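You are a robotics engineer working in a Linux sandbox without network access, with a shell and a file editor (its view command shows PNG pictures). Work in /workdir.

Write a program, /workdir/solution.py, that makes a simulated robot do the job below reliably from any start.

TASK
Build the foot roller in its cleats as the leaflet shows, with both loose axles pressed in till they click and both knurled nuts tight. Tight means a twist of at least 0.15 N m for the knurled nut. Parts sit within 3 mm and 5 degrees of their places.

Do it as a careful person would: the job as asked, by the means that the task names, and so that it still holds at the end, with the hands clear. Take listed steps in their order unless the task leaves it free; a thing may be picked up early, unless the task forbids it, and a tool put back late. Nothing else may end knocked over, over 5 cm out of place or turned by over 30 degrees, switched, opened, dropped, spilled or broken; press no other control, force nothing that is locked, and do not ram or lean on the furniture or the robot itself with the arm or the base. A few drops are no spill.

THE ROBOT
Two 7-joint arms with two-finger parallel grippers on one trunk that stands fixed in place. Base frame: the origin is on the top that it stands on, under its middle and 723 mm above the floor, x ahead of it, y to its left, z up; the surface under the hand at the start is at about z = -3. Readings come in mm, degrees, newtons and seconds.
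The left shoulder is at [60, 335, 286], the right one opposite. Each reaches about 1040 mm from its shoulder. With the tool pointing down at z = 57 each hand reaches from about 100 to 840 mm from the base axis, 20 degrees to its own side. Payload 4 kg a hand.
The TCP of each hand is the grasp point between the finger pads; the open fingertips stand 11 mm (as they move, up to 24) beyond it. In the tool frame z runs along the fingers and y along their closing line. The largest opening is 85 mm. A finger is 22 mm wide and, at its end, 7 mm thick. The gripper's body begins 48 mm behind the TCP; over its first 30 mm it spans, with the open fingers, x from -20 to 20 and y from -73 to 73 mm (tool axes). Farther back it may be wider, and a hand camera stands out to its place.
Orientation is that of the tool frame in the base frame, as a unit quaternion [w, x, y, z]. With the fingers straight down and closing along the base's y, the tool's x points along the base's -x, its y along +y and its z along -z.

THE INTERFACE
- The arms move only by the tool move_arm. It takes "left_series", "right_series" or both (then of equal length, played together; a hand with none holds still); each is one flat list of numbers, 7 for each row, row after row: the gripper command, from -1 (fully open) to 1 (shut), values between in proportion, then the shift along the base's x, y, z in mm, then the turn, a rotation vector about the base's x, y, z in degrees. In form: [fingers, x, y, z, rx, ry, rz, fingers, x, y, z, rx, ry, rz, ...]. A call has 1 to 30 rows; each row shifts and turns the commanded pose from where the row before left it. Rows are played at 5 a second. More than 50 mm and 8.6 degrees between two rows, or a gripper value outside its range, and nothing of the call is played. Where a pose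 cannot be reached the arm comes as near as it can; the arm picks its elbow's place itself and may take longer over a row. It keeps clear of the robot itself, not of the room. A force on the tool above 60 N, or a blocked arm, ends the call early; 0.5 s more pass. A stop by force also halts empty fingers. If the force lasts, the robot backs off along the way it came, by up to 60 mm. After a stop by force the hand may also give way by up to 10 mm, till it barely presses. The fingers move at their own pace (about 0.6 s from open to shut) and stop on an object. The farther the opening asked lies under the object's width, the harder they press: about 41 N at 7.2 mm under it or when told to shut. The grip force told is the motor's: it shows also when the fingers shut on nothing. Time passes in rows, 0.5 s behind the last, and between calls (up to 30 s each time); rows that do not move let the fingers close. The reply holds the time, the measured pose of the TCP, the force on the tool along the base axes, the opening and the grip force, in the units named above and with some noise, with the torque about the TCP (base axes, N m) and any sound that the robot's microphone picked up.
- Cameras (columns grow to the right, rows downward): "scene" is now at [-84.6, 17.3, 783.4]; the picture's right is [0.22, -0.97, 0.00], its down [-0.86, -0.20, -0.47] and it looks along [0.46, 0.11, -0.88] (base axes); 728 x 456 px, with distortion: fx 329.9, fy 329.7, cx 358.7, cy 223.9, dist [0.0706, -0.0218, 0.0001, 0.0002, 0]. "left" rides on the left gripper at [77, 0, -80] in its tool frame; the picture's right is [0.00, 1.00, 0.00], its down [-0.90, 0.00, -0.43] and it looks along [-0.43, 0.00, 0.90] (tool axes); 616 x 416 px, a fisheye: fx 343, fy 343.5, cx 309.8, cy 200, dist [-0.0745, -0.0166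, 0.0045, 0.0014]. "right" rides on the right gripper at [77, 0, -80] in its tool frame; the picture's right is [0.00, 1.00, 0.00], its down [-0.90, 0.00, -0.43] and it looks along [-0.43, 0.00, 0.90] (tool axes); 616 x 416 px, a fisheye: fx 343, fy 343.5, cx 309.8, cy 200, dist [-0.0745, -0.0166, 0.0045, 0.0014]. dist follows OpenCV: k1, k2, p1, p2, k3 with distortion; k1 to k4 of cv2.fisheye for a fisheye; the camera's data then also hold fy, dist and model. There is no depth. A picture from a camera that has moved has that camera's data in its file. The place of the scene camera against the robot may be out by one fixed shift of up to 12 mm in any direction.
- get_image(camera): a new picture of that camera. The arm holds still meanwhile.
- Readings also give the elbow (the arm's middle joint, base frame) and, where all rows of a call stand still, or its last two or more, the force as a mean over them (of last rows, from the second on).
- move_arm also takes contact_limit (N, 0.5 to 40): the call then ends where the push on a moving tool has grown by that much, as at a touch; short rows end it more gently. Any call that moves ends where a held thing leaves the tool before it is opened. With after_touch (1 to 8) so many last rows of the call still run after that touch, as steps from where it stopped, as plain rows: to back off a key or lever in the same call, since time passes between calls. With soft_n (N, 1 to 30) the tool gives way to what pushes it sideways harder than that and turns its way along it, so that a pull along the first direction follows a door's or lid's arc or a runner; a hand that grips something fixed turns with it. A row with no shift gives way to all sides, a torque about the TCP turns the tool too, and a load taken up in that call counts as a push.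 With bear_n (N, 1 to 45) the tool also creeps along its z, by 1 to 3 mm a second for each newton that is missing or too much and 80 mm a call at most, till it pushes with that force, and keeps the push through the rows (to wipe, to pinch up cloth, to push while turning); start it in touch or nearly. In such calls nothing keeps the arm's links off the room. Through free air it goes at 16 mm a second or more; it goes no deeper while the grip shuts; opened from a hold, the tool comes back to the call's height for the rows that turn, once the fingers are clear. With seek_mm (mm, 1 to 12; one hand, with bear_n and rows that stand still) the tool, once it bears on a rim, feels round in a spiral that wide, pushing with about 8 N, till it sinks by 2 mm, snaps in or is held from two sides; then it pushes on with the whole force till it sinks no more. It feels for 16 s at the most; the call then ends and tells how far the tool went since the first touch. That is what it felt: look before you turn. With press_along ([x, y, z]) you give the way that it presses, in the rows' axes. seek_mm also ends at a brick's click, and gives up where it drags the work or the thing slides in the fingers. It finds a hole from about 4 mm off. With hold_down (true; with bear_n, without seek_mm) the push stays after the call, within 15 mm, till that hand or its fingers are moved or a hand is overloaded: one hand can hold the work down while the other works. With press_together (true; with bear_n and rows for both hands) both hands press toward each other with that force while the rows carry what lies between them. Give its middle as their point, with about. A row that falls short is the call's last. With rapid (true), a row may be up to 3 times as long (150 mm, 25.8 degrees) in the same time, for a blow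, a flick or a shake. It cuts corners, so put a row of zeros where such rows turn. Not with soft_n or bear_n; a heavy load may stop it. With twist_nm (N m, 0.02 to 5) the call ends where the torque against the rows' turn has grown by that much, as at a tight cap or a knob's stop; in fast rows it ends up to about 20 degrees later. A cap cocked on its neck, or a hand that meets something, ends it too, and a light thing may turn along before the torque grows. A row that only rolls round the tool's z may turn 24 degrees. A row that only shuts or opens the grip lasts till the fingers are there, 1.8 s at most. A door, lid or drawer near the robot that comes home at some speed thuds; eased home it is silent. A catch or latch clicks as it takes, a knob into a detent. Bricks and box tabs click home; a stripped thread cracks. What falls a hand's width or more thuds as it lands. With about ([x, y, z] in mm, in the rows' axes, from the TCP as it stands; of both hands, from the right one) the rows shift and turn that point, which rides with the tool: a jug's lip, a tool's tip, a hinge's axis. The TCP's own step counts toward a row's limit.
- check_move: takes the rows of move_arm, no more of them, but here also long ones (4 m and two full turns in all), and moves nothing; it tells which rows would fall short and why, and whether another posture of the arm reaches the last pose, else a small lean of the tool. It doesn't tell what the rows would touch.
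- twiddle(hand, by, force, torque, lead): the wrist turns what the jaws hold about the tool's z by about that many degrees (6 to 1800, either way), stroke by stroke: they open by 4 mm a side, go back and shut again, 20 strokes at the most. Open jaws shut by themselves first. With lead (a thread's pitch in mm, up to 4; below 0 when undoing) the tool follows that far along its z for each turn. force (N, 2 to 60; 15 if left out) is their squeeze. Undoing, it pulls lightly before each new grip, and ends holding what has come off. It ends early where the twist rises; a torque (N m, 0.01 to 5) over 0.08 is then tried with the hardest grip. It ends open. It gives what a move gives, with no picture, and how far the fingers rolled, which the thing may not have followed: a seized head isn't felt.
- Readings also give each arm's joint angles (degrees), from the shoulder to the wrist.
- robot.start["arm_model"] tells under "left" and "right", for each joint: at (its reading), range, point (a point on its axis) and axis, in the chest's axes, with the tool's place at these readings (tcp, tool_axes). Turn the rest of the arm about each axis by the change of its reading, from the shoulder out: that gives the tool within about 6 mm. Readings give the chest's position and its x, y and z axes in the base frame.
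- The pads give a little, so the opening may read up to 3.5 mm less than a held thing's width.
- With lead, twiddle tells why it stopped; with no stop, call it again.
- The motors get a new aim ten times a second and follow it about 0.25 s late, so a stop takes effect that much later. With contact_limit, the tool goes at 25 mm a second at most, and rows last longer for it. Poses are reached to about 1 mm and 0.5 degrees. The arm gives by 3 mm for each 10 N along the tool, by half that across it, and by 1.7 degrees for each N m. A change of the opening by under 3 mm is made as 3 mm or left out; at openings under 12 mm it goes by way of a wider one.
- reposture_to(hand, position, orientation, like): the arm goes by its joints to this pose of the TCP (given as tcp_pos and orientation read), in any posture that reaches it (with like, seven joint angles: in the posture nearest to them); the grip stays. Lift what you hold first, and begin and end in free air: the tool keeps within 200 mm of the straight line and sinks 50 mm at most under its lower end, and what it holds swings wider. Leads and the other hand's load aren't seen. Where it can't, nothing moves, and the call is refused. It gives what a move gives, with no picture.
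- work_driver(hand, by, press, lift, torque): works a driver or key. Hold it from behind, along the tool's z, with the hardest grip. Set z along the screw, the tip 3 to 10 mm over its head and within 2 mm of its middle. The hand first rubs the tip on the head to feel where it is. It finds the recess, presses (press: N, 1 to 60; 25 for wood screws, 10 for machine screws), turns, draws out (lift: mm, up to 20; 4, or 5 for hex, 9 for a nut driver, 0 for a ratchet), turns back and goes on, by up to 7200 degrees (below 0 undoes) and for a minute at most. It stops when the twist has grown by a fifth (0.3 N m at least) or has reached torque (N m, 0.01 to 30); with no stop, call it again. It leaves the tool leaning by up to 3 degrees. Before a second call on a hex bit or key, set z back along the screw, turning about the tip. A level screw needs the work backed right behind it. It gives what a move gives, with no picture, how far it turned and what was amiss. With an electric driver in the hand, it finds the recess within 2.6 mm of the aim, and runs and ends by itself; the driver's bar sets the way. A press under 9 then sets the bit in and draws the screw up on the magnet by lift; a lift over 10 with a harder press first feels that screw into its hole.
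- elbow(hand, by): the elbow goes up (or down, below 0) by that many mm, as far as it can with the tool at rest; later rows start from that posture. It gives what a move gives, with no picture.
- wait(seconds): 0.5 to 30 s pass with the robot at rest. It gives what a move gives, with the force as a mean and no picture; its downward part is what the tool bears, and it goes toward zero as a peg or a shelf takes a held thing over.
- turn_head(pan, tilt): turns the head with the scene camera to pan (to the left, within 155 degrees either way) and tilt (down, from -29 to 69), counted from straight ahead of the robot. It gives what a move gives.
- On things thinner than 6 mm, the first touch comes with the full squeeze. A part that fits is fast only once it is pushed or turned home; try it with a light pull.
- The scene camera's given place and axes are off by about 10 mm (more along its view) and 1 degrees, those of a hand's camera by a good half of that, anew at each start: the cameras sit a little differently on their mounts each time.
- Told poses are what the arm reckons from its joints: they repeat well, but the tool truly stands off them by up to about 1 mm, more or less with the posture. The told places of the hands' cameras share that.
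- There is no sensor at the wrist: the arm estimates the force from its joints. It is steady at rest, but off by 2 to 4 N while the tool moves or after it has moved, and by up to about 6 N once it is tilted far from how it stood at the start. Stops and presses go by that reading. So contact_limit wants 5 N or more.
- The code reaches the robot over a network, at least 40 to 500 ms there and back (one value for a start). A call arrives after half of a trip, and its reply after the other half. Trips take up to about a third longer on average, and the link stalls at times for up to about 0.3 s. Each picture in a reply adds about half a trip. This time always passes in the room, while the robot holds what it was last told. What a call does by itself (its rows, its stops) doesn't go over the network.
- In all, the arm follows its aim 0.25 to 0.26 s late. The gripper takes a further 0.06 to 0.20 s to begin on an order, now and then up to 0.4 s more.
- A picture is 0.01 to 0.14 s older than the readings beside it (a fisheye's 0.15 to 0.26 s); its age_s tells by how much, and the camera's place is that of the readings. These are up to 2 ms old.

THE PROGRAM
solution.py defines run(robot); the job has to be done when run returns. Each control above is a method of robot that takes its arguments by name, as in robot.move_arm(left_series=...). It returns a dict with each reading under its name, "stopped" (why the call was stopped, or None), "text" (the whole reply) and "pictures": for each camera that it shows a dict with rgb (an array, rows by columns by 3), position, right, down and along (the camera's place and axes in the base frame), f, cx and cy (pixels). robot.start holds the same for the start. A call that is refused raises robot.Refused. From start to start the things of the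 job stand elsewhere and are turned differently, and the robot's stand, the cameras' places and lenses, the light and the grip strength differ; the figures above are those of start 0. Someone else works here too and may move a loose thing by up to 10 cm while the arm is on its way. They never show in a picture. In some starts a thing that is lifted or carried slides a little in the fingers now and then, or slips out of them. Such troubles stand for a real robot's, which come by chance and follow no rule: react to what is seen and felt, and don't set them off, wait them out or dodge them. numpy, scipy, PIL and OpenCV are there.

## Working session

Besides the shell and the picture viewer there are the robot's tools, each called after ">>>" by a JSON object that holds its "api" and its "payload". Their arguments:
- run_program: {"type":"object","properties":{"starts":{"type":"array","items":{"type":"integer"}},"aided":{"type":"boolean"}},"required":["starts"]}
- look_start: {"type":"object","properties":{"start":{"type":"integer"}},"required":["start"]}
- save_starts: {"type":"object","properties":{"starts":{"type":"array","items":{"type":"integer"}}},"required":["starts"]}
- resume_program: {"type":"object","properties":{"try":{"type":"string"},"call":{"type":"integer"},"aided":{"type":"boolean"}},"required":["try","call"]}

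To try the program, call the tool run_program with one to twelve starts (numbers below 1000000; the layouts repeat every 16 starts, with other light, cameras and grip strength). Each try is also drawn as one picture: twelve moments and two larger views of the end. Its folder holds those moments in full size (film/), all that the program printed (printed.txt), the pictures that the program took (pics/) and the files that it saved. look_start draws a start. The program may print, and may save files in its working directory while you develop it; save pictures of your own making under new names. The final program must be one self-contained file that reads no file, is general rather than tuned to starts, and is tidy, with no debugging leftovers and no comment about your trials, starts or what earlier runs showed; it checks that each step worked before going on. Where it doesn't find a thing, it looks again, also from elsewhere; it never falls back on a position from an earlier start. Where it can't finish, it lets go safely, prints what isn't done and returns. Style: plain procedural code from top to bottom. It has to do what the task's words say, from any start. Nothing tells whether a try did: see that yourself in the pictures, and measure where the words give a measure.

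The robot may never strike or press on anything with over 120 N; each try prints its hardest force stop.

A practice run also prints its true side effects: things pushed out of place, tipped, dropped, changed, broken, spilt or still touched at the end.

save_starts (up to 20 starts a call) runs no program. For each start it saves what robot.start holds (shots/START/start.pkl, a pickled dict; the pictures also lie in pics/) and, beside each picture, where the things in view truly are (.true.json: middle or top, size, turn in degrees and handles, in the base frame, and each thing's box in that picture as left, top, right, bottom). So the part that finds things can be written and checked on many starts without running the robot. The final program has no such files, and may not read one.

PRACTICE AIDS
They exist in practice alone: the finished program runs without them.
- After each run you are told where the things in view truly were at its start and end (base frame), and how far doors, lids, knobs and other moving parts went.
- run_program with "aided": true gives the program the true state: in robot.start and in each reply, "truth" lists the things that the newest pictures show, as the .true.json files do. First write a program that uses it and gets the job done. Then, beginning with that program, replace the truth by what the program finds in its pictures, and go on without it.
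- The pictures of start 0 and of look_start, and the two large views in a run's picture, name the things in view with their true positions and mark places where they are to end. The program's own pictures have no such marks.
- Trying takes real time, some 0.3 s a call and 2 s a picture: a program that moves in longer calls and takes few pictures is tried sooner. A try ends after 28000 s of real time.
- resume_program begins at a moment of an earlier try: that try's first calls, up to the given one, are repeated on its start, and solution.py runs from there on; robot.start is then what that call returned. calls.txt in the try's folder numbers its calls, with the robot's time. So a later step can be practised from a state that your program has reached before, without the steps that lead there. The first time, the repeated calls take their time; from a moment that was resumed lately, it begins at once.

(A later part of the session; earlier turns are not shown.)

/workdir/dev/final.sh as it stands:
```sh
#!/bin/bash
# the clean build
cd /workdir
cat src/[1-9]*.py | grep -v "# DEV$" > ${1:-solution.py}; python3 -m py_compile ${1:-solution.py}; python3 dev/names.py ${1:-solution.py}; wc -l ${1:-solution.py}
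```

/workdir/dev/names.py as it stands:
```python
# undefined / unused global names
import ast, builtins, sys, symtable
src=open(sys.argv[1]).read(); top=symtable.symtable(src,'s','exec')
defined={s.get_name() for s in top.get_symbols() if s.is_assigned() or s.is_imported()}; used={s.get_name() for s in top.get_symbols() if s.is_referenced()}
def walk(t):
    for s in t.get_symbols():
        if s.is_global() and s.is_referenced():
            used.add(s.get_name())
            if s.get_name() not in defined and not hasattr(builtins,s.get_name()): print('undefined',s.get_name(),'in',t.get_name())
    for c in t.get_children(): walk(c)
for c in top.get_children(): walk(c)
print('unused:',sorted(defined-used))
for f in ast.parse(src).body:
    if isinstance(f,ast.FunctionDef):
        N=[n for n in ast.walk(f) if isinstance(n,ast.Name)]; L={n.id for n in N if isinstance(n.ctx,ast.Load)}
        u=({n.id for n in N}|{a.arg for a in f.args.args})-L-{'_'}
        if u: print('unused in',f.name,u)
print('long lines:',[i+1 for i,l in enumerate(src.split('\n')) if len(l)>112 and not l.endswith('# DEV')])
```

```bash
cd /workdir && cat src/50_parts.py | grep -v "# DEV$"
```

```text
# ------------------------------------------------------------------ finding the parts

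def make_part(kind, centre, axis=UP):
    """A part of this job's size. The axis points to its top; for a cheek it runs along its length."""
    size = np.array(SIZES[kind]) * job.scale
    part = (box(centre, about_z(heading(axis)), size / 2) if kind == "cheek"
            else cylinder(centre, unit(axis), size[0] / 2, size[1]))
    part.kind, part.identity, part.doubtful = kind, object(), False
    return part


def count_of(kind, things):
    return sum(thing.kind == kind for thing in things)


def tilt_of(part):
    """How far the part's bore is from upright."""
    return np.degrees(np.arccos(min(abs(part.axes[2, 2]), 1)))


def outline(view, solid):
    """Points round the solid's outline as the view has it, and the way out from each."""
    if len(solid.half) == 2:
        narrower, shorter = TAPERS.get(solid.kind, (0, 0))
        local = np.vstack([radius * ring(UP, 30) + end * half * UP for end in (-1, 1)
                           for radius, half in (solid.half - [narrower, 0], solid.half - [0, shorter])])
    else:
        local = solid.half * [(x, y, z) for x in (-1, 1) for y in (-1, 1) for z in (-1, 1)]
    corners = from_frame(solid, local)
    sight, toward = unit(solid.centre - view.centre), corners - view.centre
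    flat = toward @ np.column_stack(across(sight)) / (toward @ sight)[:, None]
    loop = corners[cv2.convexHull(flat.astype(np.float32), returnPoints=False).ravel()]
    sides = np.roll(loop, -1, axis=0) - loop
    ends = np.cumsum(length(sides))
    at = np.arange(0.5, ends[-1], np.sqrt(ends[-1]) / 4.5)
    side = np.searchsorted(ends, at)
    points = loop[side] + sides[side] - unit(sides[side]) * (ends[side] - at)[:, None]
    out = unit(np.cross(sides[side], points - view.centre))
    return points, out * np.sign(np.sum(out * (points - solid.centre), axis=1))[:, None]


def bore_rims(view, part):
    """Points round the mouths of the part's bores that face the view, and the way in from each."""
    normal = part.axes[:, 2] * np.sign(part.axes[:, 2] @ (view.centre - part.centre))
    places = ROW * job.scale if part.kind == "cheek" else [0.0]
    spokes = np.tile(ring(normal, 20), (len(places), 1))
    mouths = part.centre + part.half[-1] * normal + np.outer(np.repeat(places, 20), part.axes[:, 0])
    points = mouths + BORES[part.kind] / 2 * job.scale * spokes
    inward = unit(np.cross(np.cross(normal, spokes), points - view.centre))
    facing = unit(view.centre - mouths) @ normal > 0.5
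    return points[facing], (inward * -np.sign(np.sum(inward * spokes, axis=1))[:, None])[facing]


def mark_work(view):
    """Marks where the view shows the work in its cleats: no outline can be told against that."""
    view.work = np.zeros(view.red.shape, np.float32)
    for solid in job.fixed:
        points, out = outline(view, solid)
        cv2.fillPoly(view.work, [project(view, points + 2 * out).round().astype(np.int32)], 1)
    return view


def in_the_open(view, points):
    """Which points are in sight, neither in line with the work nor down behind the mat's edge."""
    pixels, level = project(view, points), job.mat.centre[2]
    behind = (points[..., 2] < level - 4) & (ground_level(on_level(view, pixels, level)) > job.table)
    return in_sight(view, pixels) & (sample(view.work, pixels) < 0.5) & ~behind


def edges(view, points, ways, reach, onto_ground):
    """How far along each way the wood or brass ends; NaN where no such edge is seen."""
    steps = np.arange(-reach - 3, reach + 3, 0.25)
    pixels = project(view, points[:, None] + steps[:, None] * ways[:, None])
    per_pixel = 1 / np.mean(length(pixels[:, 1] - pixels[:, 0]))
    fall = -ndimage.gaussian_filter1d(sample(view.tint, pixels), 0.7 * per_pixel, axis=1, order=1)
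    fall *= per_pixel * (np.abs(steps) <= reach) * in_sight(view, pixels)
    if onto_ground:
        warmth = sample(view.warmth, pixels)
        inner, outer = (np.roll(warmth, int(round(by * per_pixel)), axis=1) for by in (2, -2.5))
        fall *= (inner > outer + 0.12) & (outer < 0.1 + 0.12 * inner)
    return np.where(fall.max(axis=1) > 1.5, steps[np.argmax(fall, axis=1)], np.nan)


def fit_part(part, views, reaches, play=(20, 20, 0.15, 0.01, 0.01, 20)):
    """The part moved onto its edges in the views, by about play (shift, turn) at the most.

    The result's "match" is the share of its edges in sight that the pictures bear out.
    """
    fitted = Record(**vars(part))
    give = np.array([*play[:3], *np.radians(play[3:]), 0.5])
    total = np.zeros(7)
    fitted.match = 0.0
    for reach in reaches:
        rows, offsets = [], []
        for view in views:
            traces = [(*outline(view, fitted), True)]
            if part.kind in BORES and reach <= 3:
                traces.append((*bore_rims(view, fitted), False))
            for points, ways, onto_ground in traces:
                if len(points):
                    seen = in_the_open(view, points)
                    offsets.append(edges(view, points, ways, reach, onto_ground)[seen])
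                    rows.append(np.column_stack([ways, np.cross(points - fitted.centre, ways),
                                                 np.ones(len(ways))])[seen])
        rows, offsets = np.vstack(rows), np.concatenate(offsets)
        expected, found = len(offsets), ~np.isnan(offsets)
        if found.sum() < 12:
            fitted.match = 0.0
            break
        rows, offsets, step = rows[found], offsets[found], np.zeros(7)
        for tolerance in reach * np.array([1, 0.5, 0.3]):
            weighted = rows.T / (1 + ((offsets - rows @ step) / tolerance) ** 2)
            step = np.linalg.solve(weighted @ rows + np.diag(give**-2), weighted @ offsets - total / give**2)
        total[:6] += step[:6]
        fitted.centre = fitted.centre + step[:3]
        fitted.axes = turn_matrix(np.degrees(step[3:6])) @ fitted.axes
        fitted.match = np.sum(np.abs(offsets - rows @ step) < 0.7) / expected * (abs(step[6]) < 1.2)
    return fitted


def ground_level(points):
    """The height of the mat, or else the table, under the points."""
    on_mat = (np.abs(to_frame(job.mat, points)[..., :2]) < job.mat.half).all(axis=-1)
    return np.where(on_mat, job.mat.centre[2], job.table)


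def occupied(views, cells, heights):
    """Which cells look like wood or brass, at these heights, in nearly all views that show them."""
    seen, warm = np.zeros((2, *cells.shape[:-1]))
    for height in heights:
        points = cells + height * UP
        for view in views:
            pixels = project(view, points)
            shown = in_sight(view, pixels) & (unit(view.centre - points)[..., 2] > 0.6)
            seen += shown
            warm[shown] += sample(view.warmth, pixels[shown]) > 0.16
    return (warm >= 2 * len(heights)) & (warm > 0.79 * seen) & (distance(job.leaflet, cells) > 0)


def views_of(views, point, count=5):
    """The nearest views that show the point with some room round it."""
    near = point + 22 * ring(UP, 6)
    showing = [view for view in views if in_sight(view, project(view, near)).all()]
    return sorted(showing, key=lambda view: length(view.centre - point))[:count]


def hue(views, point):
    """How yellow (above 0) or red the thing at the point is, against the bare table."""
    hues = []
    for view in views:
        spokes = ring(unit(point - view.centre), 12)
        own = project(view, point + np.vstack([5 * spokes, 9 * spokes]))
        near = point + np.vstack([radius * ring(UP, 16) for radius in (35, 50)])
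        bare = sample(view.warmth, project(view, near)) < 0.15
        if bare.any():
            ground = sample(view.greenness, project(view, near)) - 0.12 * (ground_level(near) > job.table)
            hues.append(np.median((sample(view.greenness, own) - np.median(ground[bare]))
                                  / np.maximum(sample(view.warmth, own), 0.2)))
    return np.median(hues) if hues else 0.0


def resting(kind, point, axis=UP, level=None):
    """A round part that rests with its axis so on this level, or else on the ground at the point."""
    part = make_part(kind, point, axis)
    slant = np.radians(tilt_of(part))
    height = part.half @ [np.sin(slant), np.cos(slant)]
    part.centre = np.array([*point[:2], height + (ground_level(point) if level is None else level)])
    return part


def settled(part):
    """The part set squarely on the ground, if it seems to stand or lie nearly so."""
    if part.kind != "cheek":
        square = part.axes[:, 2] * (UP if tilt_of(part) < 45 else 1 - UP)
        return part if 8 < tilt_of(part) < 82 else resting(part.kind, part.centre, square)
    flat = make_part("cheek", [*part.centre[:2], ground_level(part.centre) + part.half[2]], part.axes[:, 0])
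    ends = part.centre[2] + np.array([-1, 1]) * part.half[0] * part.axes[2, 0]
    return flat if tilt_of(part) < 10 and np.abs(ends - flat.centre[2]).max() < 5 else part


def ways_to_rest(kind, point):
    """A part at this point standing on end, lying on its side, and tipped off any step beside it."""
    spokes = ring(UP, 12) @ job.mat.axes.T
    ways = []
    for level in set(ground_level(point + 10 * spokes)):
        axes = [UP, *spokes[:6]]
        raised = ~clear_of([mat_solid()] + job.fixed, [*point[:2], level + 5] + 30 * spokes, 0)
        if raised.any():
            off = -unit(spokes[raised].sum(axis=0))
            axes += [UP + np.tan(np.radians(tilt)) * off for tilt in (26, 36, 46, -56)]
        ways += [resting(kind, point, axis, level) for axis in axes]
    return ways


def red_limit(hues):
    """The hue that parts the red, fluted rollers from the pale parts: each are about half of all."""
    middle = np.sort(hues)[len(hues) // 4:len(hues) - len(hues) // 4]
    widest = np.argmax(np.diff(middle))
    return middle[widest:widest + 2].mean()


def likelihood(part):
    """A fitted part's match; a little more if it stands upright, and less if it reaches into the mat."""
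    sunk = max(-2 - gap(part_balls(part), [mat_solid()]), 0)
    return part.match + 0.04 * (tilt_of(part) < 8) - 0.04 * sunk


def round_part_at(views, point):
    """The roller or nut that best explains the views at this place, however it lies; or None.

    It is "doubtful" unless it clearly stands upright.
    """
    views = views_of(views, point)
    kinds = {"fluted"} if hue(views, point) < job.red_limit else {"grooved", "nut"}
    kinds &= {step.kind for step in job.steps}
    if len(views) < 2 or not kinds:
        return None
    tried = [fit_part(part, views, (8, 5, 3, 2)) for kind in kinds for part in ways_to_rest(kind, point)]
    best = max(tried, key=likelihood)
    best.doubtful = any(tilt_of(part) > 8 and likelihood(part) > likelihood(best) - 0.16 for part in tried)
    return best


def flip(part):
    part.axes = part.axes @ about_y(180)


def hole_at_top(views, nut):
    """Whether the end that is taken for the nut's top is the one that is dark in the middle."""
    votes = []
    for view in views_of(views, nut.centre, 8):
        facing = unit(view.centre - nut.centre) @ nut.axes[:, 2]
        normal = nut.axes[:, 2] * np.sign(facing)
        face = nut.centre + nut.half[1] * normal
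        if unit(view.centre - face) @ normal > 0.4:
            middle, rim = (sample(view.green, project(view, face + radius * ring(normal, 12)))
                           for radius in (2.2, 8))
            shade = np.percentile(middle, 25) / np.median(rim)
            votes.append(facing * np.clip((0.8 - shade) / 0.15, -1, 2))
    return sum(votes) > 0.4


def width_at(view, axle, along):
    """How wide the axle looks at this distance from its middle; NaN where it is out of sight."""
    aside = unit(np.cross(axle.axes[:, 2], view.centre - axle.centre))
    frame = Record(centre=axle.centre, axes=np.column_stack([axle.axes[:, 2], aside, UP]))
    pixels = project(view, from_frame(frame, grid(along + np.arange(-1.5, 2), np.arange(-10, 10.1, 0.25))))
    profile = sample(view.tint, pixels).mean(axis=0)
    wood = profile > (profile.max() + min(profile[[0, -1]])) / 2
    return 0.25 * wood.sum() if in_sight(view, pixels).all() else np.nan


def blunt_at_top(views, axle):
    """Whether the end that is taken for the axle's top is the blunt one, not the tapered one."""
    end = axle.half[1] - 3
    votes = [width_at(view, axle, end) - width_at(view, axle, -end) for view in views_of(views, axle.centre)]
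    return np.nansum(np.clip(votes, -1, 1)) > 0


def long_part_in(views, cells, mask, kind):
    """The cheek, or an axle, that lies flat within the mask; or None."""
    span, breadth = np.sort(SIZES[kind])[::-1][:2] * job.scale
    offsets = grid(np.arange(-120, 121, CELL), np.arange(-120, 121, CELL))
    best = (0.6, None, None)
    for yaw in range(0, 180, 3):
        along, aside = np.abs(offsets @ about_z(yaw)).transpose(2, 0, 1)[:2]
        inside = (along < span / 2) & (aside < breadth / 2 - 1)
        beside = (along < span / 2 + 14) & (aside < breadth / 2 + 14) & ~inside
        shape = (inside / inside.sum() - 0.4 * beside / beside.sum()).astype(np.float32)
        score = cv2.filter2D(mask.astype(np.float32), -1, shape, borderType=cv2.BORDER_CONSTANT)
        if score.max() > best[0]:
            best = (score.max(), cells[score > score.max() - 1e-4][0], yaw + job.mat.yaw)
    _, centre, yaw = best
    if centre is None or len(views_of(views, centre)) < 2:
        return None
    part = fit_part(make_part(kind, centre, about_z(yaw)[:, 0]), views_of(views, centre), (8, 6, 4, 3, 2),
                    (20, 20, 20, 30, 30, 30))
    if part.match < 0.35:
        return None
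    return settled(part) if kind == "cheek" else part


def peaks(cells, mask, least):
    """The middles of the mask's round patches that are at least so far from its border."""
    depth = ndimage.gaussian_filter(ndimage.distance_transform_edt(mask), 1) * CELL
    found = []
    while depth.max() > least and len(found) < 40:
        found.append(cells.reshape(-1, 3)[np.argmax(depth)])
        depth[length(cells[..., :2] - found[-1][:2]) < depth.max() + 11] = 0
    return found


def clear_of(solids, cells, margin):
    mask = np.ones(cells.shape[:-1], bool)
    for solid in solids:
        mask &= distance(solid, cells) > margin
    return mask


def standing_axles(views, cells):
    """The axles that stand upright. A socket round one's foot tells its place best, and is noted."""
    axles = []
    mask = occupied(views, cells, (40, 65, 90, 115)) & (distance(job.base, cells) > 15)
    for point in peaks(cells, mask, 2.2):
        near = views_of(views, point + 70 * UP, 6)
        from_aside = [view for view in near if angle_between(view.centre - point, UP) > 12]
        if len(from_aside) < 2:
            continue
        socket = fit_part(post(point, *SOCKET * job.scale), near, (8, 5, 3, 2))
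        in_socket = socket.match > 0.33
        axle = fit_part(resting("axle", socket.centre if in_socket else point), from_aside, (4, 3, 2))
        if axle.match > (0.18 if in_socket else 0.3) and clear_of(axles, axle.centre, 15):
            axles.append(resting("axle", socket.centre) if in_socket else axle)
            if in_socket and clear_of(job.sockets, socket.centre, 3):
                job.sockets.append(socket)
    return axles


def find_parts(views, middle, half):
    """All loose parts within a rectangle that is set square to the mat."""
    cells = from_frame(Record(centre=middle, axes=job.mat.axes),
                       grid(np.arange(-half[0], half[0], CELL), np.arange(-half[1], half[1], CELL)))
    cells[..., 2] = ground_level(cells)
    views = [mark_work(view) for view in views]
    parts = standing_axles(views, cells)
    mask = ndimage.binary_closing(occupied(views, cells, [7]), iterations=4)
    cells += 7 * UP
    mask &= clear_of(job.fixed + job.sockets, cells, 4)
    for kind in ("cheek", "axle"):
        part = long_part_in(views, cells, mask, kind)
        if part is not None:
            parts.append(part)
            mask &= distance(part, cells * [1, 1, 0] + part.centre * UP) > 4
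    points = peaks(cells, mask, 6.5)
    if len(points) > 11 and len(job.steps) == len(leaflet_steps()):
        job.red_limit = red_limit([hue(views_of(views, point), point) for point in points])
    found = filter(None, (round_part_at(views, point) for point in points))
    for part in sorted(found, key=lambda part: -part.match):
        spare = count_of(part.kind, parts) >= count_of(part.kind, job.steps)
        if part.match > (0.45 if spare else 0.25) and clear_of(parts + job.fixed, part.centre, 6):
            parts.append(part)
    for part in parts:
        if ((part.kind == "nut" and hole_at_top(views, part))
                or (part.kind == "axle" and tilt_of(part) > 8 and blunt_at_top(views, part))):
            flip(part)
    return parts
```

```bash
cd /workdir && dev/final.sh && grep -n -i -E "DEV|say\(|pickle|open\(|start [0-9]|trial|earlier" solution.py; md5sum solution.py; cp solution.py dev/final_035.py
```

```text
unused: ['run']
long lines: []
1888 solution.py
856:def in_the_open(view, points):
894:                    seen = in_the_open(view, points)
1445:    if np.mean(in_the_open(view, outline(view, part)[0])) < (0.2 if part.kind in OFF_MIDDLE else 0.5):
fb31a27b3469f1bb32d72350cddc41af  solution.py
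```

>>> {"api": "run_program", "payload": {"starts": [71,72,73,74,75,76,77,78,79,80,81,82]}}

```text
start 71: the program ran to its end; ended at 1510 s after 771 calls; force stops 0; side effects: none; picture: runs/035_start71/film.png
truly, at the start (base frame, mm): fluted roller middle [185.0, 473.0, 14.0], turned -177.0 degrees; fluted roller middle [327.0, 454.0, 10.0], turned 35.0 degrees; fluted roller middle [453.0, 362.0, 24.0], turned -88.0 degrees; fluted roller middle [318.0, 390.0, 24.0], turned -94.0 degrees; fluted roller middle [445.0, 234.0, 24.0], turned 35.0 degrees; fluted roller middle [337.0, 231.0, 24.0], turned 131.0 degrees; fluted roller middle [390.0, 402.0, 24.0], turned -24.0 degrees; fluted roller middle [444.0, 294.0, 24.0], turned -3.0 degrees; grooved roller middle [108.0, -193.0, 15.0], turned 108.0 degrees; grooved roller middle [175.0, -43.0, 28.0], turned 136.0 degrees; grooved roller middle [177.0, -223.0, 28.0], turned -59.0 degrees; grooved roller middle [235.0, -2.0, 28.0], turned -173.0 degrees; grooved roller middle [309.0, -307.0, 28.0], turned -171.0 degrees; grooved roller middle [275.0, -426.0, 14.0], turned 179.0 degrees; drilled cheek middle [285.0, 171.0, 19.0], turned -4.0 degrees; wooden axle middle [395.0, -195.0, 76.0], turned -94.0 degrees
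truly, at the end (base frame, mm): fluted roller middle [254.0, 73.0, 116.0], turned 67.0 degrees; fluted roller middle [303.0, 70.0, 90.0], turned -89.0 degrees; fluted roller middle [254.0, 73.0, 65.0], turned -91.0 degrees; fluted roller middle [253.0, 73.0, 39.0], turned 27.0 degrees; fluted roller middle [303.0, 69.0, 39.0], turned 178.0 degrees; fluted roller middle [254.0, 73.0, 90.0], turned -25.0 degrees; fluted roller middle [303.0, 69.0, 65.0], turned -5.0 degrees; grooved roller middle [353.0, 66.0, 78.0], turned -176.0 degrees; grooved roller middle [352.0, 66.0, 43.0], turned 140.0 degrees; grooved roller middle [203.0, 77.0, 43.0], turned -62.0 degrees; grooved roller middle [204.0, 77.0, 78.0], turned 173.0 degrees; grooved roller middle [353.0, 66.0, 112.0], turned -172.0 degrees; grooved roller middle [204.0, 78.0, 112.0], turned 12.0 degrees; drilled cheek middle [278.0, 72.0, 137.0], turned -5.0 degrees; wooden axle middle [303.0, 70.0, 80.0], turned -109.0 degrees; wooden axle middle [253.0, 73.0, 80.0], turned -94.0 degrees
Mishap: the left arm was stopped (stopped (left hand): the held thing left the tool; the commanded pose is now the measured one)
Mishap: the right arm was stopped (stopped (right hand): the held thing left the tool; the commanded pose is now the measured one)
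Mishap: the left hand was stopped (stopped in row 4 (left hand): the held thing left the tool; the commanded pose is now the measured one)
The foot roller is built.

start 72: the program ran to its end; ended at 1054 s after 524 calls; force stops 0; side effects: none; picture: runs/035_start72/film.png
truly, at the start (base frame, mm): fluted roller middle [367.0, 299.0, 17.0], turned 130.0 degrees; fluted roller middle [241.0, 249.0, 17.0], turned -81.0 degrees; fluted roller middle [407.0, -60.0, 17.0], turned -25.0 degrees; fluted roller middle [342.0, 362.0, 17.0], turned -55.0 degrees; fluted roller middle [242.0, 388.0, 3.0], turned -65.0 degrees; fluted roller middle [451.0, 263.0, 17.0], turned -174.0 degrees; fluted roller middle [482.0, 326.0, 3.0], turned 101.0 degrees; fluted roller middle [452.0, 208.0, 17.0], turned 34.0 degrees; grooved roller middle [231.0, -106.0, 21.0], turned 175.0 degrees; grooved roller middle [276.0, -181.0, 21.0], turned 58.0 degrees; grooved roller middle [290.0, -306.0, 21.0], turned -166.0 degrees; grooved roller middle [394.0, -240.0, 21.0], turned -6.0 degrees; grooved roller middle [356.0, -480.0, 7.0], turned -157.0 degrees; grooved roller middle [461.0, -398.0, 21.0], turned -73.0 degrees; drilled cheek middle [316.0, 108.0, 11.0], turned 9.0 degrees; wooden axle middle [501.0, -220.0, 68.0], turned -81.0 degrees
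truly, at the end (base frame, mm): fluted roller middle [356.0, 14.0, 82.0], turned 126.0 degrees; fluted roller middle [355.0, 15.0, 57.0], turned -83.0 degrees; fluted roller middle [355.0, 15.0, 31.0], turned -69.0 degrees; fluted roller middle [356.0, 15.0, 107.0], turned -42.0 degrees; fluted roller middle [308.0, 7.0, 107.0], turned -64.0 degrees; fluted roller middle [307.0, 8.0, 57.0], turned -168.0 degrees; fluted roller middle [307.0, 8.0, 82.0], turned 101.0 degrees; fluted roller middle [306.0, 7.0, 31.0], turned 11.0 degrees; grooved roller middle [404.0, 22.0, 36.0], turned 179.0 degrees; grooved roller middle [259.0, 0.0, 36.0], turned 51.0 degrees; grooved roller middle [259.0, 0.0, 69.0], turned -177.0 degrees; grooved roller middle [403.0, 21.0, 69.0], turned -4.0 degrees; grooved roller middle [259.0, 0.0, 103.0], turned 45.0 degrees; grooved roller middle [404.0, 22.0, 103.0], turned -73.0 degrees; drilled cheek middle [332.0, 11.0, 128.0], turned 8.0 degrees; wooden axle middle [355.0, 14.0, 72.0], turned -52.0 degrees
The foot roller is built.

start 73: the program ran to its end; ended at 1260 s after 542 calls; force stops 0; side effects: none; picture: runs/035_start73/film.png
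truly, at the start (base frame, mm): fluted roller middle [365.0, 433.0, 19.0], turned -102.0 degrees; fluted roller middle [450.0, 164.0, 19.0], turned -176.0 degrees; fluted roller middle [416.0, 228.0, 19.0], turned 162.0 degrees; fluted roller middle [460.0, 412.0, 19.0], turned 82.0 degrees; fluted roller middle [333.0, 165.0, 19.0], turned 168.0 degrees; fluted roller middle [488.0, 262.0, 19.0], turned 158.0 degrees; fluted roller middle [586.0, 320.0, 19.0], turned 162.0 degrees; fluted roller middle [591.0, 452.0, 9.0], turned 155.0 degrees; grooved roller middle [203.0, -157.0, 23.0], turned -106.0 degrees; grooved roller middle [197.0, -236.0, 23.0], turned -11.0 degrees; grooved roller middle [128.0, -115.0, 9.0], turned -115.0 degrees; grooved roller middle [375.0, -424.0, 9.0], turned -1.0 degrees; grooved roller middle [284.0, -285.0, 23.0], turned -148.0 degrees; grooved roller middle [220.0, -375.0, 9.0], turned -8.0 degrees; drilled cheek middle [369.0, -53.0, 13.0], turned 177.0 degrees; wooden axle middle [424.0, -187.0, 73.0], turned -102.0 degrees
truly, at the end (base frame, mm): fluted roller middle [322.0, 107.0, 34.0], turned 157.0 degrees; fluted roller middle [372.0, 95.0, 61.0], turned 169.0 degrees; fluted roller middle [322.0, 107.0, 87.0], turned 82.0 degrees; fluted roller middle [372.0, 95.0, 34.0], turned -77.0 degrees; fluted roller middle [322.0, 107.0, 61.0], turned 162.0 degrees; fluted roller middle [371.0, 95.0, 87.0], turned 162.0 degrees; grooved roller middle [421.0, 84.0, 39.0], turned -110.0 degrees; grooved roller middle [272.0, 119.0, 39.0], turned -17.0 degrees; grooved roller middle [273.0, 119.0, 74.0], turned 119.0 degrees; grooved roller middle [421.0, 84.0, 74.0], turned -152.0 degrees; drilled cheek middle [347.0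, 102.0, 135.0], turned 167.0 degrees; knurled nut middle [421.0, 84.0, 153.0], turned -130.0 degrees; knurled nut middle [273.0, 118.0, 153.0], turned -166.0 degrees
The foot roller is built.

start 74: the program ran to its end; ended at 1526 s after 755 calls; force stops 0; side effects: none; picture: runs/035_start74/film.png
truly, at the start (base frame, mm): fluted roller middle [389.0, 470.0, 14.0], turned 159.0 degrees; fluted roller middle [440.0, 380.0, 24.0], turned -173.0 degrees; fluted roller middle [213.0, 128.0, 16.0], turned -125.0 degrees; fluted roller middle [486.0, 432.0, 10.0], turned -136.0 degrees; fluted roller middle [537.0, 233.0, 24.0], turned 12.0 degrees; fluted roller middle [303.0, -3.0, 24.0], turned 53.0 degrees; fluted roller middle [595.0, 329.0, 24.0], turned 179.0 degrees; fluted roller middle [461.0, 231.0, 24.0], turned -124.0 degrees; grooved roller middle [147.0, -85.0, 14.0], turned 78.0 degrees; grooved roller middle [215.0, -11.0, 28.0], turned -31.0 degrees; grooved roller middle [178.0, -224.0, 28.0], turned -134.0 degrees; grooved roller middle [312.0, -250.0, 28.0], turned 124.0 degrees; grooved roller middle [351.0, -400.0, 28.0], turned -73.0 degrees; grooved roller middle [291.0, -315.0, 28.0], turned -94.0 degrees; drilled cheek middle [370.0, 163.0, 18.0], turned -13.0 degrees; wooden axle middle [422.0, -226.0, 78.0], turned -103.0 degrees
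truly, at the end (base frame, mm): fluted roller middle [324.0, 69.0, 118.0], turned 126.0 degrees; fluted roller middle [324.0, 69.0, 66.0], turned -176.0 degrees; fluted roller middle [373.0, 57.0, 118.0], turned -121.0 degrees; fluted roller middle [324.0, 69.0, 92.0], turned -47.0 degrees; fluted roller middle [373.0, 58.0, 66.0], turned 20.0 degrees; fluted roller middle [373.0, 56.0, 39.0], turned 87.0 degrees; fluted roller middle [373.0, 57.0, 92.0], turned 179.0 degrees; fluted roller middle [323.0, 68.0, 39.0], turned -57.0 degrees; grooved roller middle [274.0, 81.0, 114.0], turned -140.0 degrees; grooved roller middle [421.0, 45.0, 44.0], turned -32.0 degrees; grooved roller middle [422.0, 45.0, 79.0], turned -132.0 degrees; grooved roller middle [274.0, 80.0, 44.0], turned 135.0 degrees; grooved roller middle [422.0, 45.0, 114.0], turned -74.0 degrees; grooved roller middle [274.0, 81.0, 79.0], turned -90.0 degrees; drilled cheek middle [348.0, 63.0, 139.0], turned -14.0 degrees; knurled nut middle [274.0, 81.0, 158.0], turned -133.0 degrees
Mishap: the right arm was stopped (stopped (right hand): the held thing left the tool; the commanded pose is now the measured one)
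Mishap: the right arm was stopped (stopped (right hand): the held thing left the tool; the commanded pose is now the measured one)
The foot roller is built.

start 75: the program ran to its end; ended at 1638 s after 911 calls; force stops 0; side effects: none; picture: runs/035_start75/film.png
truly, at the start (base frame, mm): fluted roller middle [317.0, 466.0, 20.0], turned -64.0 degrees; fluted roller middle [180.0, 533.0, 20.0], turned -82.0 degrees; fluted roller middle [190.0, 465.0, 20.0], turned -82.0 degrees; fluted roller middle [415.0, 512.0, 20.0], turned 64.0 degrees; fluted roller middle [319.0, 536.0, 20.0], turned -5.0 degrees; fluted roller middle [190.0, 677.0, 10.0], turned -163.0 degrees; fluted roller middle [262.0, 633.0, 20.0], turned -17.0 degrees; fluted roller middle [428.0, 596.0, 14.0], turned 105.0 degrees; grooved roller middle [224.0, -4.0, 25.0], turned -157.0 degrees; grooved roller middle [287.0, 184.0, 25.0], turned 77.0 degrees; grooved roller middle [219.0, 75.0, 25.0], turned 96.0 degrees; grooved roller middle [224.0, 197.0, 25.0], turned 111.0 degrees; grooved roller middle [347.0, 77.0, 25.0], turned -180.0 degrees; grooved roller middle [450.0, -143.0, 25.0], turned 22.0 degrees; drilled cheek middle [256.0, 385.0, 15.0], turned 8.0 degrees; wooden axle middle [445.0, 42.0, 74.0], turned -82.0 degrees
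truly, at the end (base frame, mm): fluted roller middle [296.0, 288.0, 36.0], turned -61.0 degrees; fluted roller middle [246.0, 281.0, 62.0], turned -138.0 degrees; fluted roller middle [246.0, 280.0, 36.0], turned -134.0 degrees; fluted roller middle [296.0, 287.0, 89.0], turned 64.0 degrees; fluted roller middle [297.0, 288.0, 62.0], turned -3.0 degrees; fluted roller middle [296.0, 288.0, 115.0], turned -171.0 degrees; fluted roller middle [262.0, 633.0, 20.0], turned -17.0 degrees; fluted roller middle [246.0, 281.0, 89.0], turned -68.0 degrees; grooved roller middle [224.0, -4.0, 25.0], turned -157.0 degrees; grooved roller middle [287.0, 184.0, 25.0], turned 77.0 degrees; grooved roller middle [219.0, 75.0, 25.0], turned 96.0 degrees; grooved roller middle [224.0, 197.0, 25.0], turned 111.0 degrees; grooved roller middle [348.0, 77.0, 25.0], turned -180.0 degrees; grooved roller middle [450.0, -143.0, 25.0], turned 22.0 degrees; drilled cheek middle [256.0, 385.0, 15.0], turned 8.0 degrees; wooden axle middle [297.0, 288.0, 78.0], turned -81.0 degrees
Mishap: the fluted is not where it was
Mishap: the fingers did not get the fluted
Mishap: no fluted is to be had
Mishap: no fluted is to be had
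Mishap: the fingers did not get the fluted
Mishap: no fluted is to be had
Mishap: no fluted is to be had
Mishap: no fluted is to be had
Mishap: no fluted is to be had
Mishap: the fingers did not get the fluted
Not done: still to be fitted: fluted, grooved, grooved, grooved, grooved, grooved, grooved, cheek, nut, nut

start 76: the program ran to its end; ended at 1154 s after 510 calls; force stops 0; side effects: none; picture: runs/035_start76/film.png
truly, at the start (base frame, mm): fluted roller middle [478.0, 416.0, 24.0], turned 66.0 degrees; fluted roller middle [240.0, 521.0, 11.0], turned -28.0 degrees; fluted roller middle [338.0, 529.0, 11.0], turned 157.0 degrees; fluted roller middle [345.0, 416.0, 24.0], turned -116.0 degrees; fluted roller middle [207.0, 86.0, 24.0], turned -1.0 degrees; fluted roller middle [371.0, 339.0, 24.0], turned 176.0 degrees; fluted roller middle [408.0, 484.0, 24.0], turned -161.0 degrees; fluted roller middle [392.0, 54.0, 24.0], turned -82.0 degrees; grooved roller middle [172.0, -2.0, 15.0], turned 95.0 degrees; grooved roller middle [150.0, -270.0, 14.0], turned -87.0 degrees; grooved roller middle [226.0, 11.0, 28.0], turned -92.0 degrees; grooved roller middle [399.0, -331.0, 15.0], turned 155.0 degrees; grooved roller middle [337.0, -204.0, 28.0], turned 15.0 degrees; grooved roller middle [267.0, -325.0, 15.0], turned -73.0 degrees; drilled cheek middle [317.0, 239.0, 19.0], turned -1.0 degrees; wooden axle middle [444.0, -115.0, 76.0], turned -91.0 degrees
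truly, at the end (base frame, mm): fluted roller middle [341.0, 140.0, 89.0], turned 69.0 degrees; fluted roller middle [341.0, 140.0, 115.0], turned 46.0 degrees; fluted roller middle [291.0, 141.0, 64.0], turned -108.0 degrees; fluted roller middle [291.0, 141.0, 39.0], turned 65.0 degrees; fluted roller middle [340.0, 140.0, 64.0], turned 173.0 degrees; fluted roller middle [340.0, 140.0, 39.0], turned -50.0 degrees; grooved roller middle [242.0, 142.0, 43.0], turned 102.0 degrees; grooved roller middle [388.0, 139.0, 43.0], turned -94.0 degrees; grooved roller middle [389.0, 139.0, 110.0], turned -116.0 degrees; grooved roller middle [388.0, 139.0, 77.0], turned -1.0 degrees; grooved roller middle [243.0, 143.0, 77.0], turned 16.0 degrees; drilled cheek middle [316.0, 141.0, 135.0], turned -1.0 degrees; wooden axle middle [340.0, 140.0, 80.0], turned -62.0 degrees; wooden axle middle [292.0, 141.0, 80.0], turned -92.0 degrees; knurled nut middle [389.0, 139.0, 152.0], turned 146.0 degrees; knurled nut middle [243.0, 142.0, 152.0], turned -61.0 degrees
Mishap: the left arm was stopped (stopped (left hand): the held thing left the tool; the commanded pose is now the measured one)
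The foot roller is built.

start 77: the program ran to its end; ended at 1229 s after 566 calls; force stops 0; side effects: none; picture: runs/035_start77/film.png
truly, at the start (base frame, mm): fluted roller middle [259.0, 633.0, 20.0], turned 32.0 degrees; fluted roller middle [414.0, 645.0, 13.0], turned -41.0 degrees; fluted roller middle [244.0, 437.0, 26.0], turned -87.0 degrees; fluted roller middle [326.0, 654.0, 16.0], turned 4.0 degrees; fluted roller middle [316.0, 425.0, 26.0], turned -5.0 degrees; fluted roller middle [464.0, 462.0, 26.0], turned -103.0 degrees; fluted roller middle [494.0, 529.0, 19.0], turned 76.0 degrees; fluted roller middle [470.0, 588.0, 26.0], turned 39.0 degrees; grooved roller middle [225.0, -29.0, 31.0], turned 124.0 degrees; grooved roller middle [246.0, -147.0, 31.0], turned -53.0 degrees; grooved roller middle [170.0, 47.0, 17.0], turned -51.0 degrees; grooved roller middle [313.0, 178.0, 31.0], turned 62.0 degrees; grooved roller middle [356.0, 67.0, 31.0], turned 106.0 degrees; grooved roller middle [392.0, 152.0, 31.0], turned 27.0 degrees; drilled cheek middle [380.0, 482.0, 21.0], turned -80.0 degrees; wooden axle middle [460.0, -2.0, 80.0], turned -87.0 degrees
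truly, at the end (base frame, mm): fluted roller middle [283.0, 250.0, 68.0], turned 44.0 degrees; fluted roller middle [334.0, 253.0, 94.0], turned -87.0 degrees; fluted roller middle [333.0, 253.0, 42.0], turned 3.0 degrees; fluted roller middle [283.0, 250.0, 42.0], turned -108.0 degrees; fluted roller middle [283.0, 250.0, 94.0], turned -46.0 degrees; fluted roller middle [334.0, 253.0, 68.0], turned 34.0 degrees; grooved roller middle [232.0, 248.0, 116.0], turned -54.0 degrees; grooved roller middle [232.0, 248.0, 81.0], turned -51.0 degrees; grooved roller middle [385.0, 256.0, 46.0], turned 140.0 degrees; grooved roller middle [385.0, 256.0, 81.0], turned 114.0 degrees; grooved roller middle [232.0, 248.0, 46.0], turned 31.0 degrees; drilled cheek middle [309.0, 252.0, 141.0], turned 3.0 degrees; knurled nut middle [233.0, 248.0, 159.0], turned 161.0 degrees; knurled nut middle [384.0, 255.0, 159.0], turned -16.0 degrees
The foot roller is built.

start 78: the program ran to its end; ended at 1351 s after 637 calls; force stops 0; side effects: none; picture: runs/035_start78/film.png
truly, at the start (base frame, mm): fluted roller middle [498.0, 266.0, 27.0], turned -122.0 degrees; fluted roller middle [368.0, 327.0, 27.0], turned -80.0 degrees; fluted roller middle [244.0, 412.0, 20.0], turned 136.0 degrees; fluted roller middle [507.0, 373.0, 27.0], turned 58.0 degrees; fluted roller middle [364.0, 206.0, 27.0], turned 116.0 degrees; fluted roller middle [386.0, 386.0, 27.0], turned 50.0 degrees; fluted roller middle [449.0, 338.0, 27.0], turned -94.0 degrees; fluted roller middle [442.0, 188.0, 27.0], turned 15.0 degrees; grooved roller middle [224.0, -246.0, 31.0], turned -13.0 degrees; grooved roller middle [200.0, -93.0, 31.0], turned 85.0 degrees; grooved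 roller middle [204.0, -374.0, 31.0], turned -156.0 degrees; grooved roller middle [369.0, -421.0, 31.0], turned 90.0 degrees; grooved roller middle [386.0, -165.0, 31.0], turned -97.0 degrees; grooved roller middle [423.0, -501.0, 17.0], turned 4.0 degrees; drilled cheek middle [340.0, 116.0, 21.0], turned -4.0 degrees; wooden axle middle [456.0, -264.0, 82.0], turned -94.0 degrees
truly, at the end (base frame, mm): fluted roller middle [359.0, 10.0, 69.0], turned -117.0 degrees; fluted roller middle [309.0, 14.0, 69.0], turned -73.0 degrees; fluted roller middle [309.0, 14.0, 123.0], turned -73.0 degrees; fluted roller middle [360.0, 10.0, 43.0], turned 113.0 degrees; fluted roller middle [308.0, 14.0, 96.0], turned 51.0 degrees; fluted roller middle [359.0, 10.0, 96.0], turned -92.0 degrees; fluted roller middle [308.0, 13.0, 43.0], turned 16.0 degrees; grooved roller middle [411.0, 6.0, 83.0], turned -6.0 degrees; grooved roller middle [411.0, 7.0, 47.0], turned 87.0 degrees; grooved roller middle [257.0, 18.0, 83.0], turned 97.0 degrees; grooved roller middle [257.0, 17.0, 47.0], turned -98.0 degrees; grooved roller middle [257.0, 17.0, 119.0], turned 152.0 degrees; drilled cheek middle [334.0, 12.0, 144.0], turned -4.0 degrees; knurled nut middle [257.0, 17.0, 163.0], turned -137.0 degrees; knurled nut middle [412.0, 6.0, 163.0], turned 85.0 degrees
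Mishap: the fingers did not get the fluted
The foot roller is built.

start 79: the program ran to its end; ended at 1184 s after 583 calls; force stops 0; side effects: none; picture: runs/035_start79/film.png
truly, at the start (base frame, mm): fluted roller middle [364.0, 564.0, 4.0], turned -10.0 degrees; fluted roller middle [530.0, 520.0, 4.0], turned 7.0 degrees; fluted roller middle [534.0, 307.0, 17.0], turned 82.0 degrees; fluted roller middle [612.0, 469.0, 11.0], turned 58.0 degrees; fluted roller middle [421.0, 408.0, 17.0], turned -102.0 degrees; fluted roller middle [423.0, 362.0, 17.0], turned 170.0 degrees; fluted roller middle [603.0, 409.0, 4.0], turned -161.0 degrees; fluted roller middle [527.0, 379.0, 17.0], turned 119.0 degrees; grooved roller middle [213.0, -98.0, 21.0], turned -42.0 degrees; grooved roller middle [201.0, 3.0, 21.0], turned -20.0 degrees; grooved roller middle [202.0, -237.0, 21.0], turned 36.0 degrees; grooved roller middle [345.0, 15.0, 21.0], turned -52.0 degrees; grooved roller middle [349.0, -255.0, 21.0], turned 84.0 degrees; grooved roller middle [252.0, -271.0, 21.0], turned -89.0 degrees; drilled cheek middle [373.0, 264.0, 12.0], turned -12.0 degrees; wooden axle middle [431.0, -109.0, 69.0], turned -102.0 degrees
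truly, at the end (base frame, mm): fluted roller middle [330.0, 172.0, 83.0], turned 97.0 degrees; fluted roller middle [329.0, 172.0, 32.0], turned 85.0 degrees; fluted roller middle [377.0, 161.0, 57.0], turned -101.0 degrees; fluted roller middle [376.0, 162.0, 32.0], turned -152.0 degrees; fluted roller middle [377.0, 161.0, 83.0], turned -158.0 degrees; fluted roller middle [329.0, 171.0, 57.0], turned 121.0 degrees; grooved roller middle [424.0, 152.0, 70.0], turned -49.0 degrees; grooved roller middle [281.0, 183.0, 36.0], turned -12.0 degrees; grooved roller middle [424.0, 152.0, 36.0], turned -43.0 degrees; grooved roller middle [281.0, 183.0, 70.0], turned 85.0 degrees; grooved roller middle [281.0, 183.0, 104.0], turned -90.0 degrees; drilled cheek middle [353.0, 167.0, 128.0], turned -12.0 degrees; knurled nut middle [425.0, 151.0, 146.0], turned 12.0 degrees; knurled nut middle [281.0, 182.0, 146.0], turned 138.0 degrees
The foot roller is built.

start 80: the program ran to its end; ended at 2102 s after 955 calls; force stops 0; side effects: none; picture: runs/035_start80/film.png
truly, at the start (base frame, mm): fluted roller middle [307.0, 573.0, 9.0], turned -11.0 degrees; fluted roller middle [299.0, 437.0, 23.0], turned -97.0 degrees; fluted roller middle [362.0, 350.0, 23.0], turned 83.0 degrees; fluted roller middle [244.0, 569.0, 16.0], turned -180.0 degrees; fluted roller middle [386.0, 491.0, 23.0], turned -152.0 degrees; fluted roller middle [509.0, 508.0, 23.0], turned -157.0 degrees; fluted roller middle [561.0, 361.0, 13.0], turned -96.0 degrees; fluted roller middle [472.0, 367.0, 23.0], turned 41.0 degrees; grooved roller middle [183.0, 53.0, 27.0], turned 60.0 degrees; grooved roller middle [280.0, -31.0, 27.0], turned 73.0 degrees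; grooved roller middle [198.0, -120.0, 27.0], turned -109.0 degrees; grooved roller middle [256.0, 99.0, 27.0], turned 16.0 degrees; grooved roller middle [184.0, -308.0, 13.0], turned -14.0 degrees; grooved roller middle [355.0, -308.0, 20.0], turned -145.0 degrees; drilled cheek middle [334.0, 279.0, 18.0], turned -7.0 degrees; wooden axle middle [426.0, -94.0, 76.0], turned -97.0 degrees
truly, at the end (base frame, mm): fluted roller middle [297.0, 181.0, 90.0], turned 64.0 degrees; fluted roller middle [347.0, 176.0, 64.0], turned -94.0 degrees; fluted roller middle [347.0, 175.0, 38.0], turned 83.0 degrees; fluted roller middle [297.0, 181.0, 116.0], turned -39.0 degrees; fluted roller middle [297.0, 181.0, 64.0], turned -153.0 degrees; fluted roller middle [346.0, 175.0, 90.0], turned -157.0 degrees; fluted roller middle [297.0, 182.0, 38.0], turned 32.0 degrees; grooved roller middle [247.0, 188.0, 42.0], turned 73.0 degrees; grooved roller middle [396.0, 170.0, 77.0], turned 65.0 degrees; grooved roller middle [247.0, 188.0, 77.0], turned -117.0 degrees; grooved roller middle [396.0, 170.0, 42.0], turned 3.0 degrees; grooved roller middle [247.0, 188.0, 111.0], turned 167.0 degrees; drilled cheek middle [322.0, 179.0, 136.0], turned -7.0 degrees; knurled nut middle [396.0, 169.0, 154.0], turned 134.0 degrees; knurled nut middle [248.0, 188.0, 154.0], turned -110.0 degrees
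Mishap: the axle did not click in
Mishap: the axle could not be put back
Mishap: no axle is to be had
Mishap: no axle is to be had
Mishap: the right arm was stopped (stopped (right hand): the held thing left the tool; the commanded pose is now the measured one)
Mishap: the left arm was stopped (stopped (left hand): the held thing left the tool; the commanded pose is now the measured one)
The foot roller is built.

start 81: the program ran to its end; ended at 1174 s after 611 calls; force stops 0; side effects: none; picture: runs/035_start81/film.png
truly, at the start (base frame, mm): fluted roller middle [314.0, 356.0, 26.0], turned -112.0 degrees; fluted roller middle [163.0, 489.0, 16.0], turned 173.0 degrees; fluted roller middle [383.0, 449.0, 26.0], turned -102.0 degrees; fluted roller middle [315.0, 430.0, 26.0], turned 38.0 degrees; fluted roller middle [444.0, 350.0, 26.0], turned -139.0 degrees; fluted roller middle [319.0, 292.0, 26.0], turned 87.0 degrees; fluted roller middle [432.0, 272.0, 26.0], turned 52.0 degrees; fluted roller middle [372.0, 378.0, 26.0], turned -100.0 degrees; grooved roller middle [265.0, -213.0, 31.0], turned -170.0 degrees; grooved roller middle [197.0, -53.0, 31.0], turned -39.0 degrees; grooved roller middle [169.0, -297.0, 31.0], turned 12.0 degrees; grooved roller middle [225.0, -447.0, 16.0], turned -174.0 degrees; grooved roller middle [384.0, -387.0, 31.0], turned 97.0 degrees; grooved roller middle [294.0, -321.0, 31.0], turned 37.0 degrees; drilled cheek middle [273.0, 176.0, 21.0], turned -1.0 degrees; wooden axle middle [409.0, -200.0, 81.0], turned -91.0 degrees
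truly, at the end (base frame, mm): fluted roller middle [299.0, 70.0, 123.0], turned -111.0 degrees; fluted roller middle [247.0, 72.0, 123.0], turned -32.0 degrees; fluted roller middle [246.0, 72.0, 96.0], turned -102.0 degrees; fluted roller middle [298.0, 70.0, 96.0], turned 37.0 degrees; fluted roller middle [246.0, 71.0, 69.0], turned -145.0 degrees; fluted roller middle [298.0, 71.0, 42.0], turned 85.0 degrees; fluted roller middle [246.0, 71.0, 42.0], turned 50.0 degrees; fluted roller middle [299.0, 71.0, 69.0], turned -103.0 degrees; grooved roller middle [194.0, 73.0, 47.0], turned -173.0 degrees; grooved roller middle [350.0, 70.0, 47.0], turned -26.0 degrees; grooved roller middle [350.0, 70.0, 118.0], turned -42.0 degrees; grooved roller middle [194.0, 73.0, 118.0], turned -6.0 degrees; grooved roller middle [194.0, 72.0, 83.0], turned 103.0 degrees; grooved roller middle [351.0, 70.0, 83.0], turned 30.0 degrees; drilled cheek middle [272.0, 71.0, 144.0], turned -1.0 degrees; wooden axle middle [298.0, 71.0, 86.0], turned -112.0 degrees
Mishap: the left arm was stopped (stopped (left hand): the held thing left the tool; the commanded pose is now the measured one)
The foot roller is built.

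start 82: the program ran to its end; ended at 1285 s after 629 calls; force stops 0; side effects: none; picture: runs/035_start82/film.png
truly, at the start (base frame, mm): fluted roller middle [314.0, 451.0, 19.0], turned 123.0 degrees; fluted roller middle [389.0, 380.0, 19.0], turned 131.0 degrees; fluted roller middle [253.0, 5.0, 19.0], turned 120.0 degrees; fluted roller middle [515.0, 364.0, 19.0], turned -12.0 degrees; fluted roller middle [478.0, 462.0, 9.0], turned 177.0 degrees; fluted roller middle [504.0, 225.0, 19.0], turned -93.0 degrees; fluted roller middle [439.0, 231.0, 19.0], turned 94.0 degrees; fluted roller middle [345.0, -26.0, 19.0], turned 1.0 degrees; grooved roller middle [145.0, -257.0, 24.0], turned -151.0 degrees; grooved roller middle [134.0, -21.0, 9.0], turned 94.0 degrees; grooved roller middle [169.0, -109.0, 24.0], turned 67.0 degrees; grooved roller middle [307.0, -333.0, 24.0], turned 99.0 degrees; grooved roller middle [304.0, -217.0, 24.0], turned 9.0 degrees; grooved roller middle [286.0, -397.0, 24.0], turned -159.0 degrees; drilled cheek middle [338.0, 174.0, 14.0], turned -9.0 degrees; wooden axle middle [415.0, -217.0, 74.0], turned -99.0 degrees
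truly, at the end (base frame, mm): fluted roller middle [345.0, 66.0, 116.0], turned 123.0 degrees; fluted roller middle [345.0, 66.0, 89.0], turned 131.0 degrees; fluted roller middle [345.0, 66.0, 35.0], turned 176.0 degrees; fluted roller middle [294.0, 75.0, 89.0], turned -12.0 degrees; fluted roller middle [294.0, 75.0, 116.0], turned 26.0 degrees; fluted roller middle [294.0, 75.0, 62.0], turned -84.0 degrees; fluted roller middle [345.0, 66.0, 62.0], turned 96.0 degrees; fluted roller middle [294.0, 76.0, 35.0], turned -1.0 degrees; grooved roller middle [396.0, 58.0, 111.0], turned -155.0 degrees; grooved roller middle [244.0, 84.0, 75.0], turned -111.0 degrees; grooved roller middle [396.0, 57.0, 40.0], turned 59.0 degrees; grooved roller middle [396.0, 57.0, 75.0], turned 95.0 degrees; grooved roller middle [244.0, 84.0, 40.0], turned 8.0 degrees; grooved roller middle [243.0, 84.0, 111.0], turned -129.0 degrees; drilled cheek middle [320.0, 71.0, 137.0], turned -10.0 degrees; wooden axle middle [346.0, 66.0, 78.0], turned -111.0 degrees
Mishap: the right arm was stopped (stopped (right hand): the held thing left the tool; the commanded pose is now the measured one)
The foot roller is built.
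```

View /workdir/runs/035_start75/film.png

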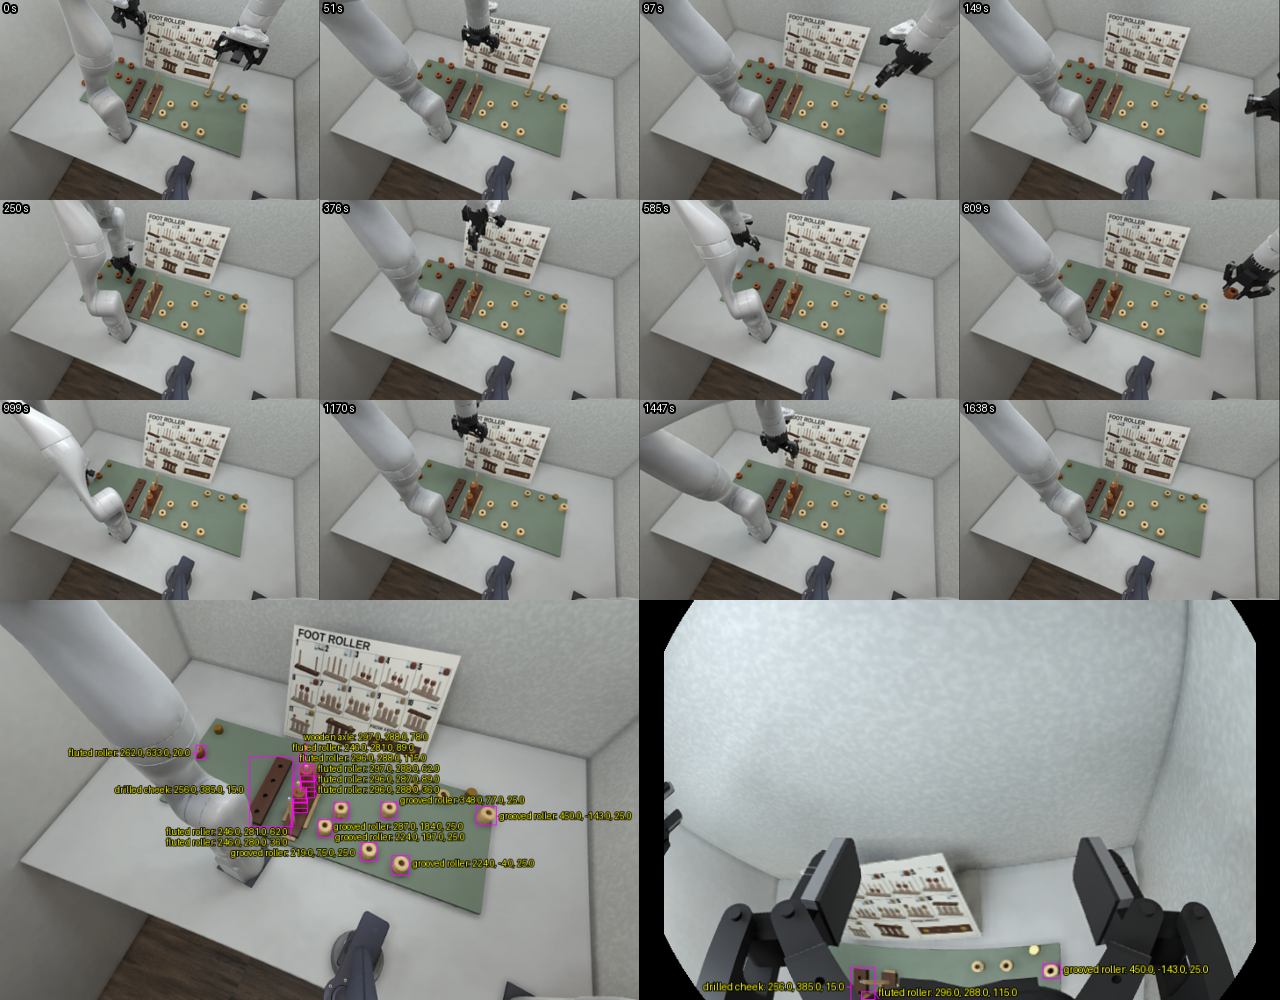

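```bash
cd /workdir; ls runs/035_start75 runs/035_start75/film; ls runs/035_start75/pics | wc -l; cat runs/035_start75/printed.txt; ls runs/035_start75/pics | head -8; cat runs/035_start75/pics/030*.json
```

```text
runs/035_start75:
calls.txt
film
film.png
pics
printed.txt
solution.py

runs/035_start75/film:
00_0s.png
01_51s.png
02_97s.png
03_149s.png
04_250s.png
05_376s.png
06_585s.png
07_809s.png
08_999s.png
09_1170s.png
10_1447s.png
11_1638s.png
430
Mishap: the fluted is not where it was
Mishap: the fingers did not get the fluted
Mishap: no fluted is to be had
Mishap: no fluted is to be had
Mishap: the fingers did not get the fluted
Mishap: no fluted is to be had
Mishap: no fluted is to be had
Mishap: no fluted is to be had
Mishap: no fluted is to be had
Mishap: the fingers did not get the fluted
Not done: still to be fitted: fluted, grooved, grooved, grooved, grooved, grooved, grooved, cheek, nut, nut
000_left.json
000_left.png
000_right.json
000_right.png
000_scene.json
000_scene.png
006_left.json
006_left.pngcat: 'runs/035_start75/pics/030*.json': No such file or directory
```

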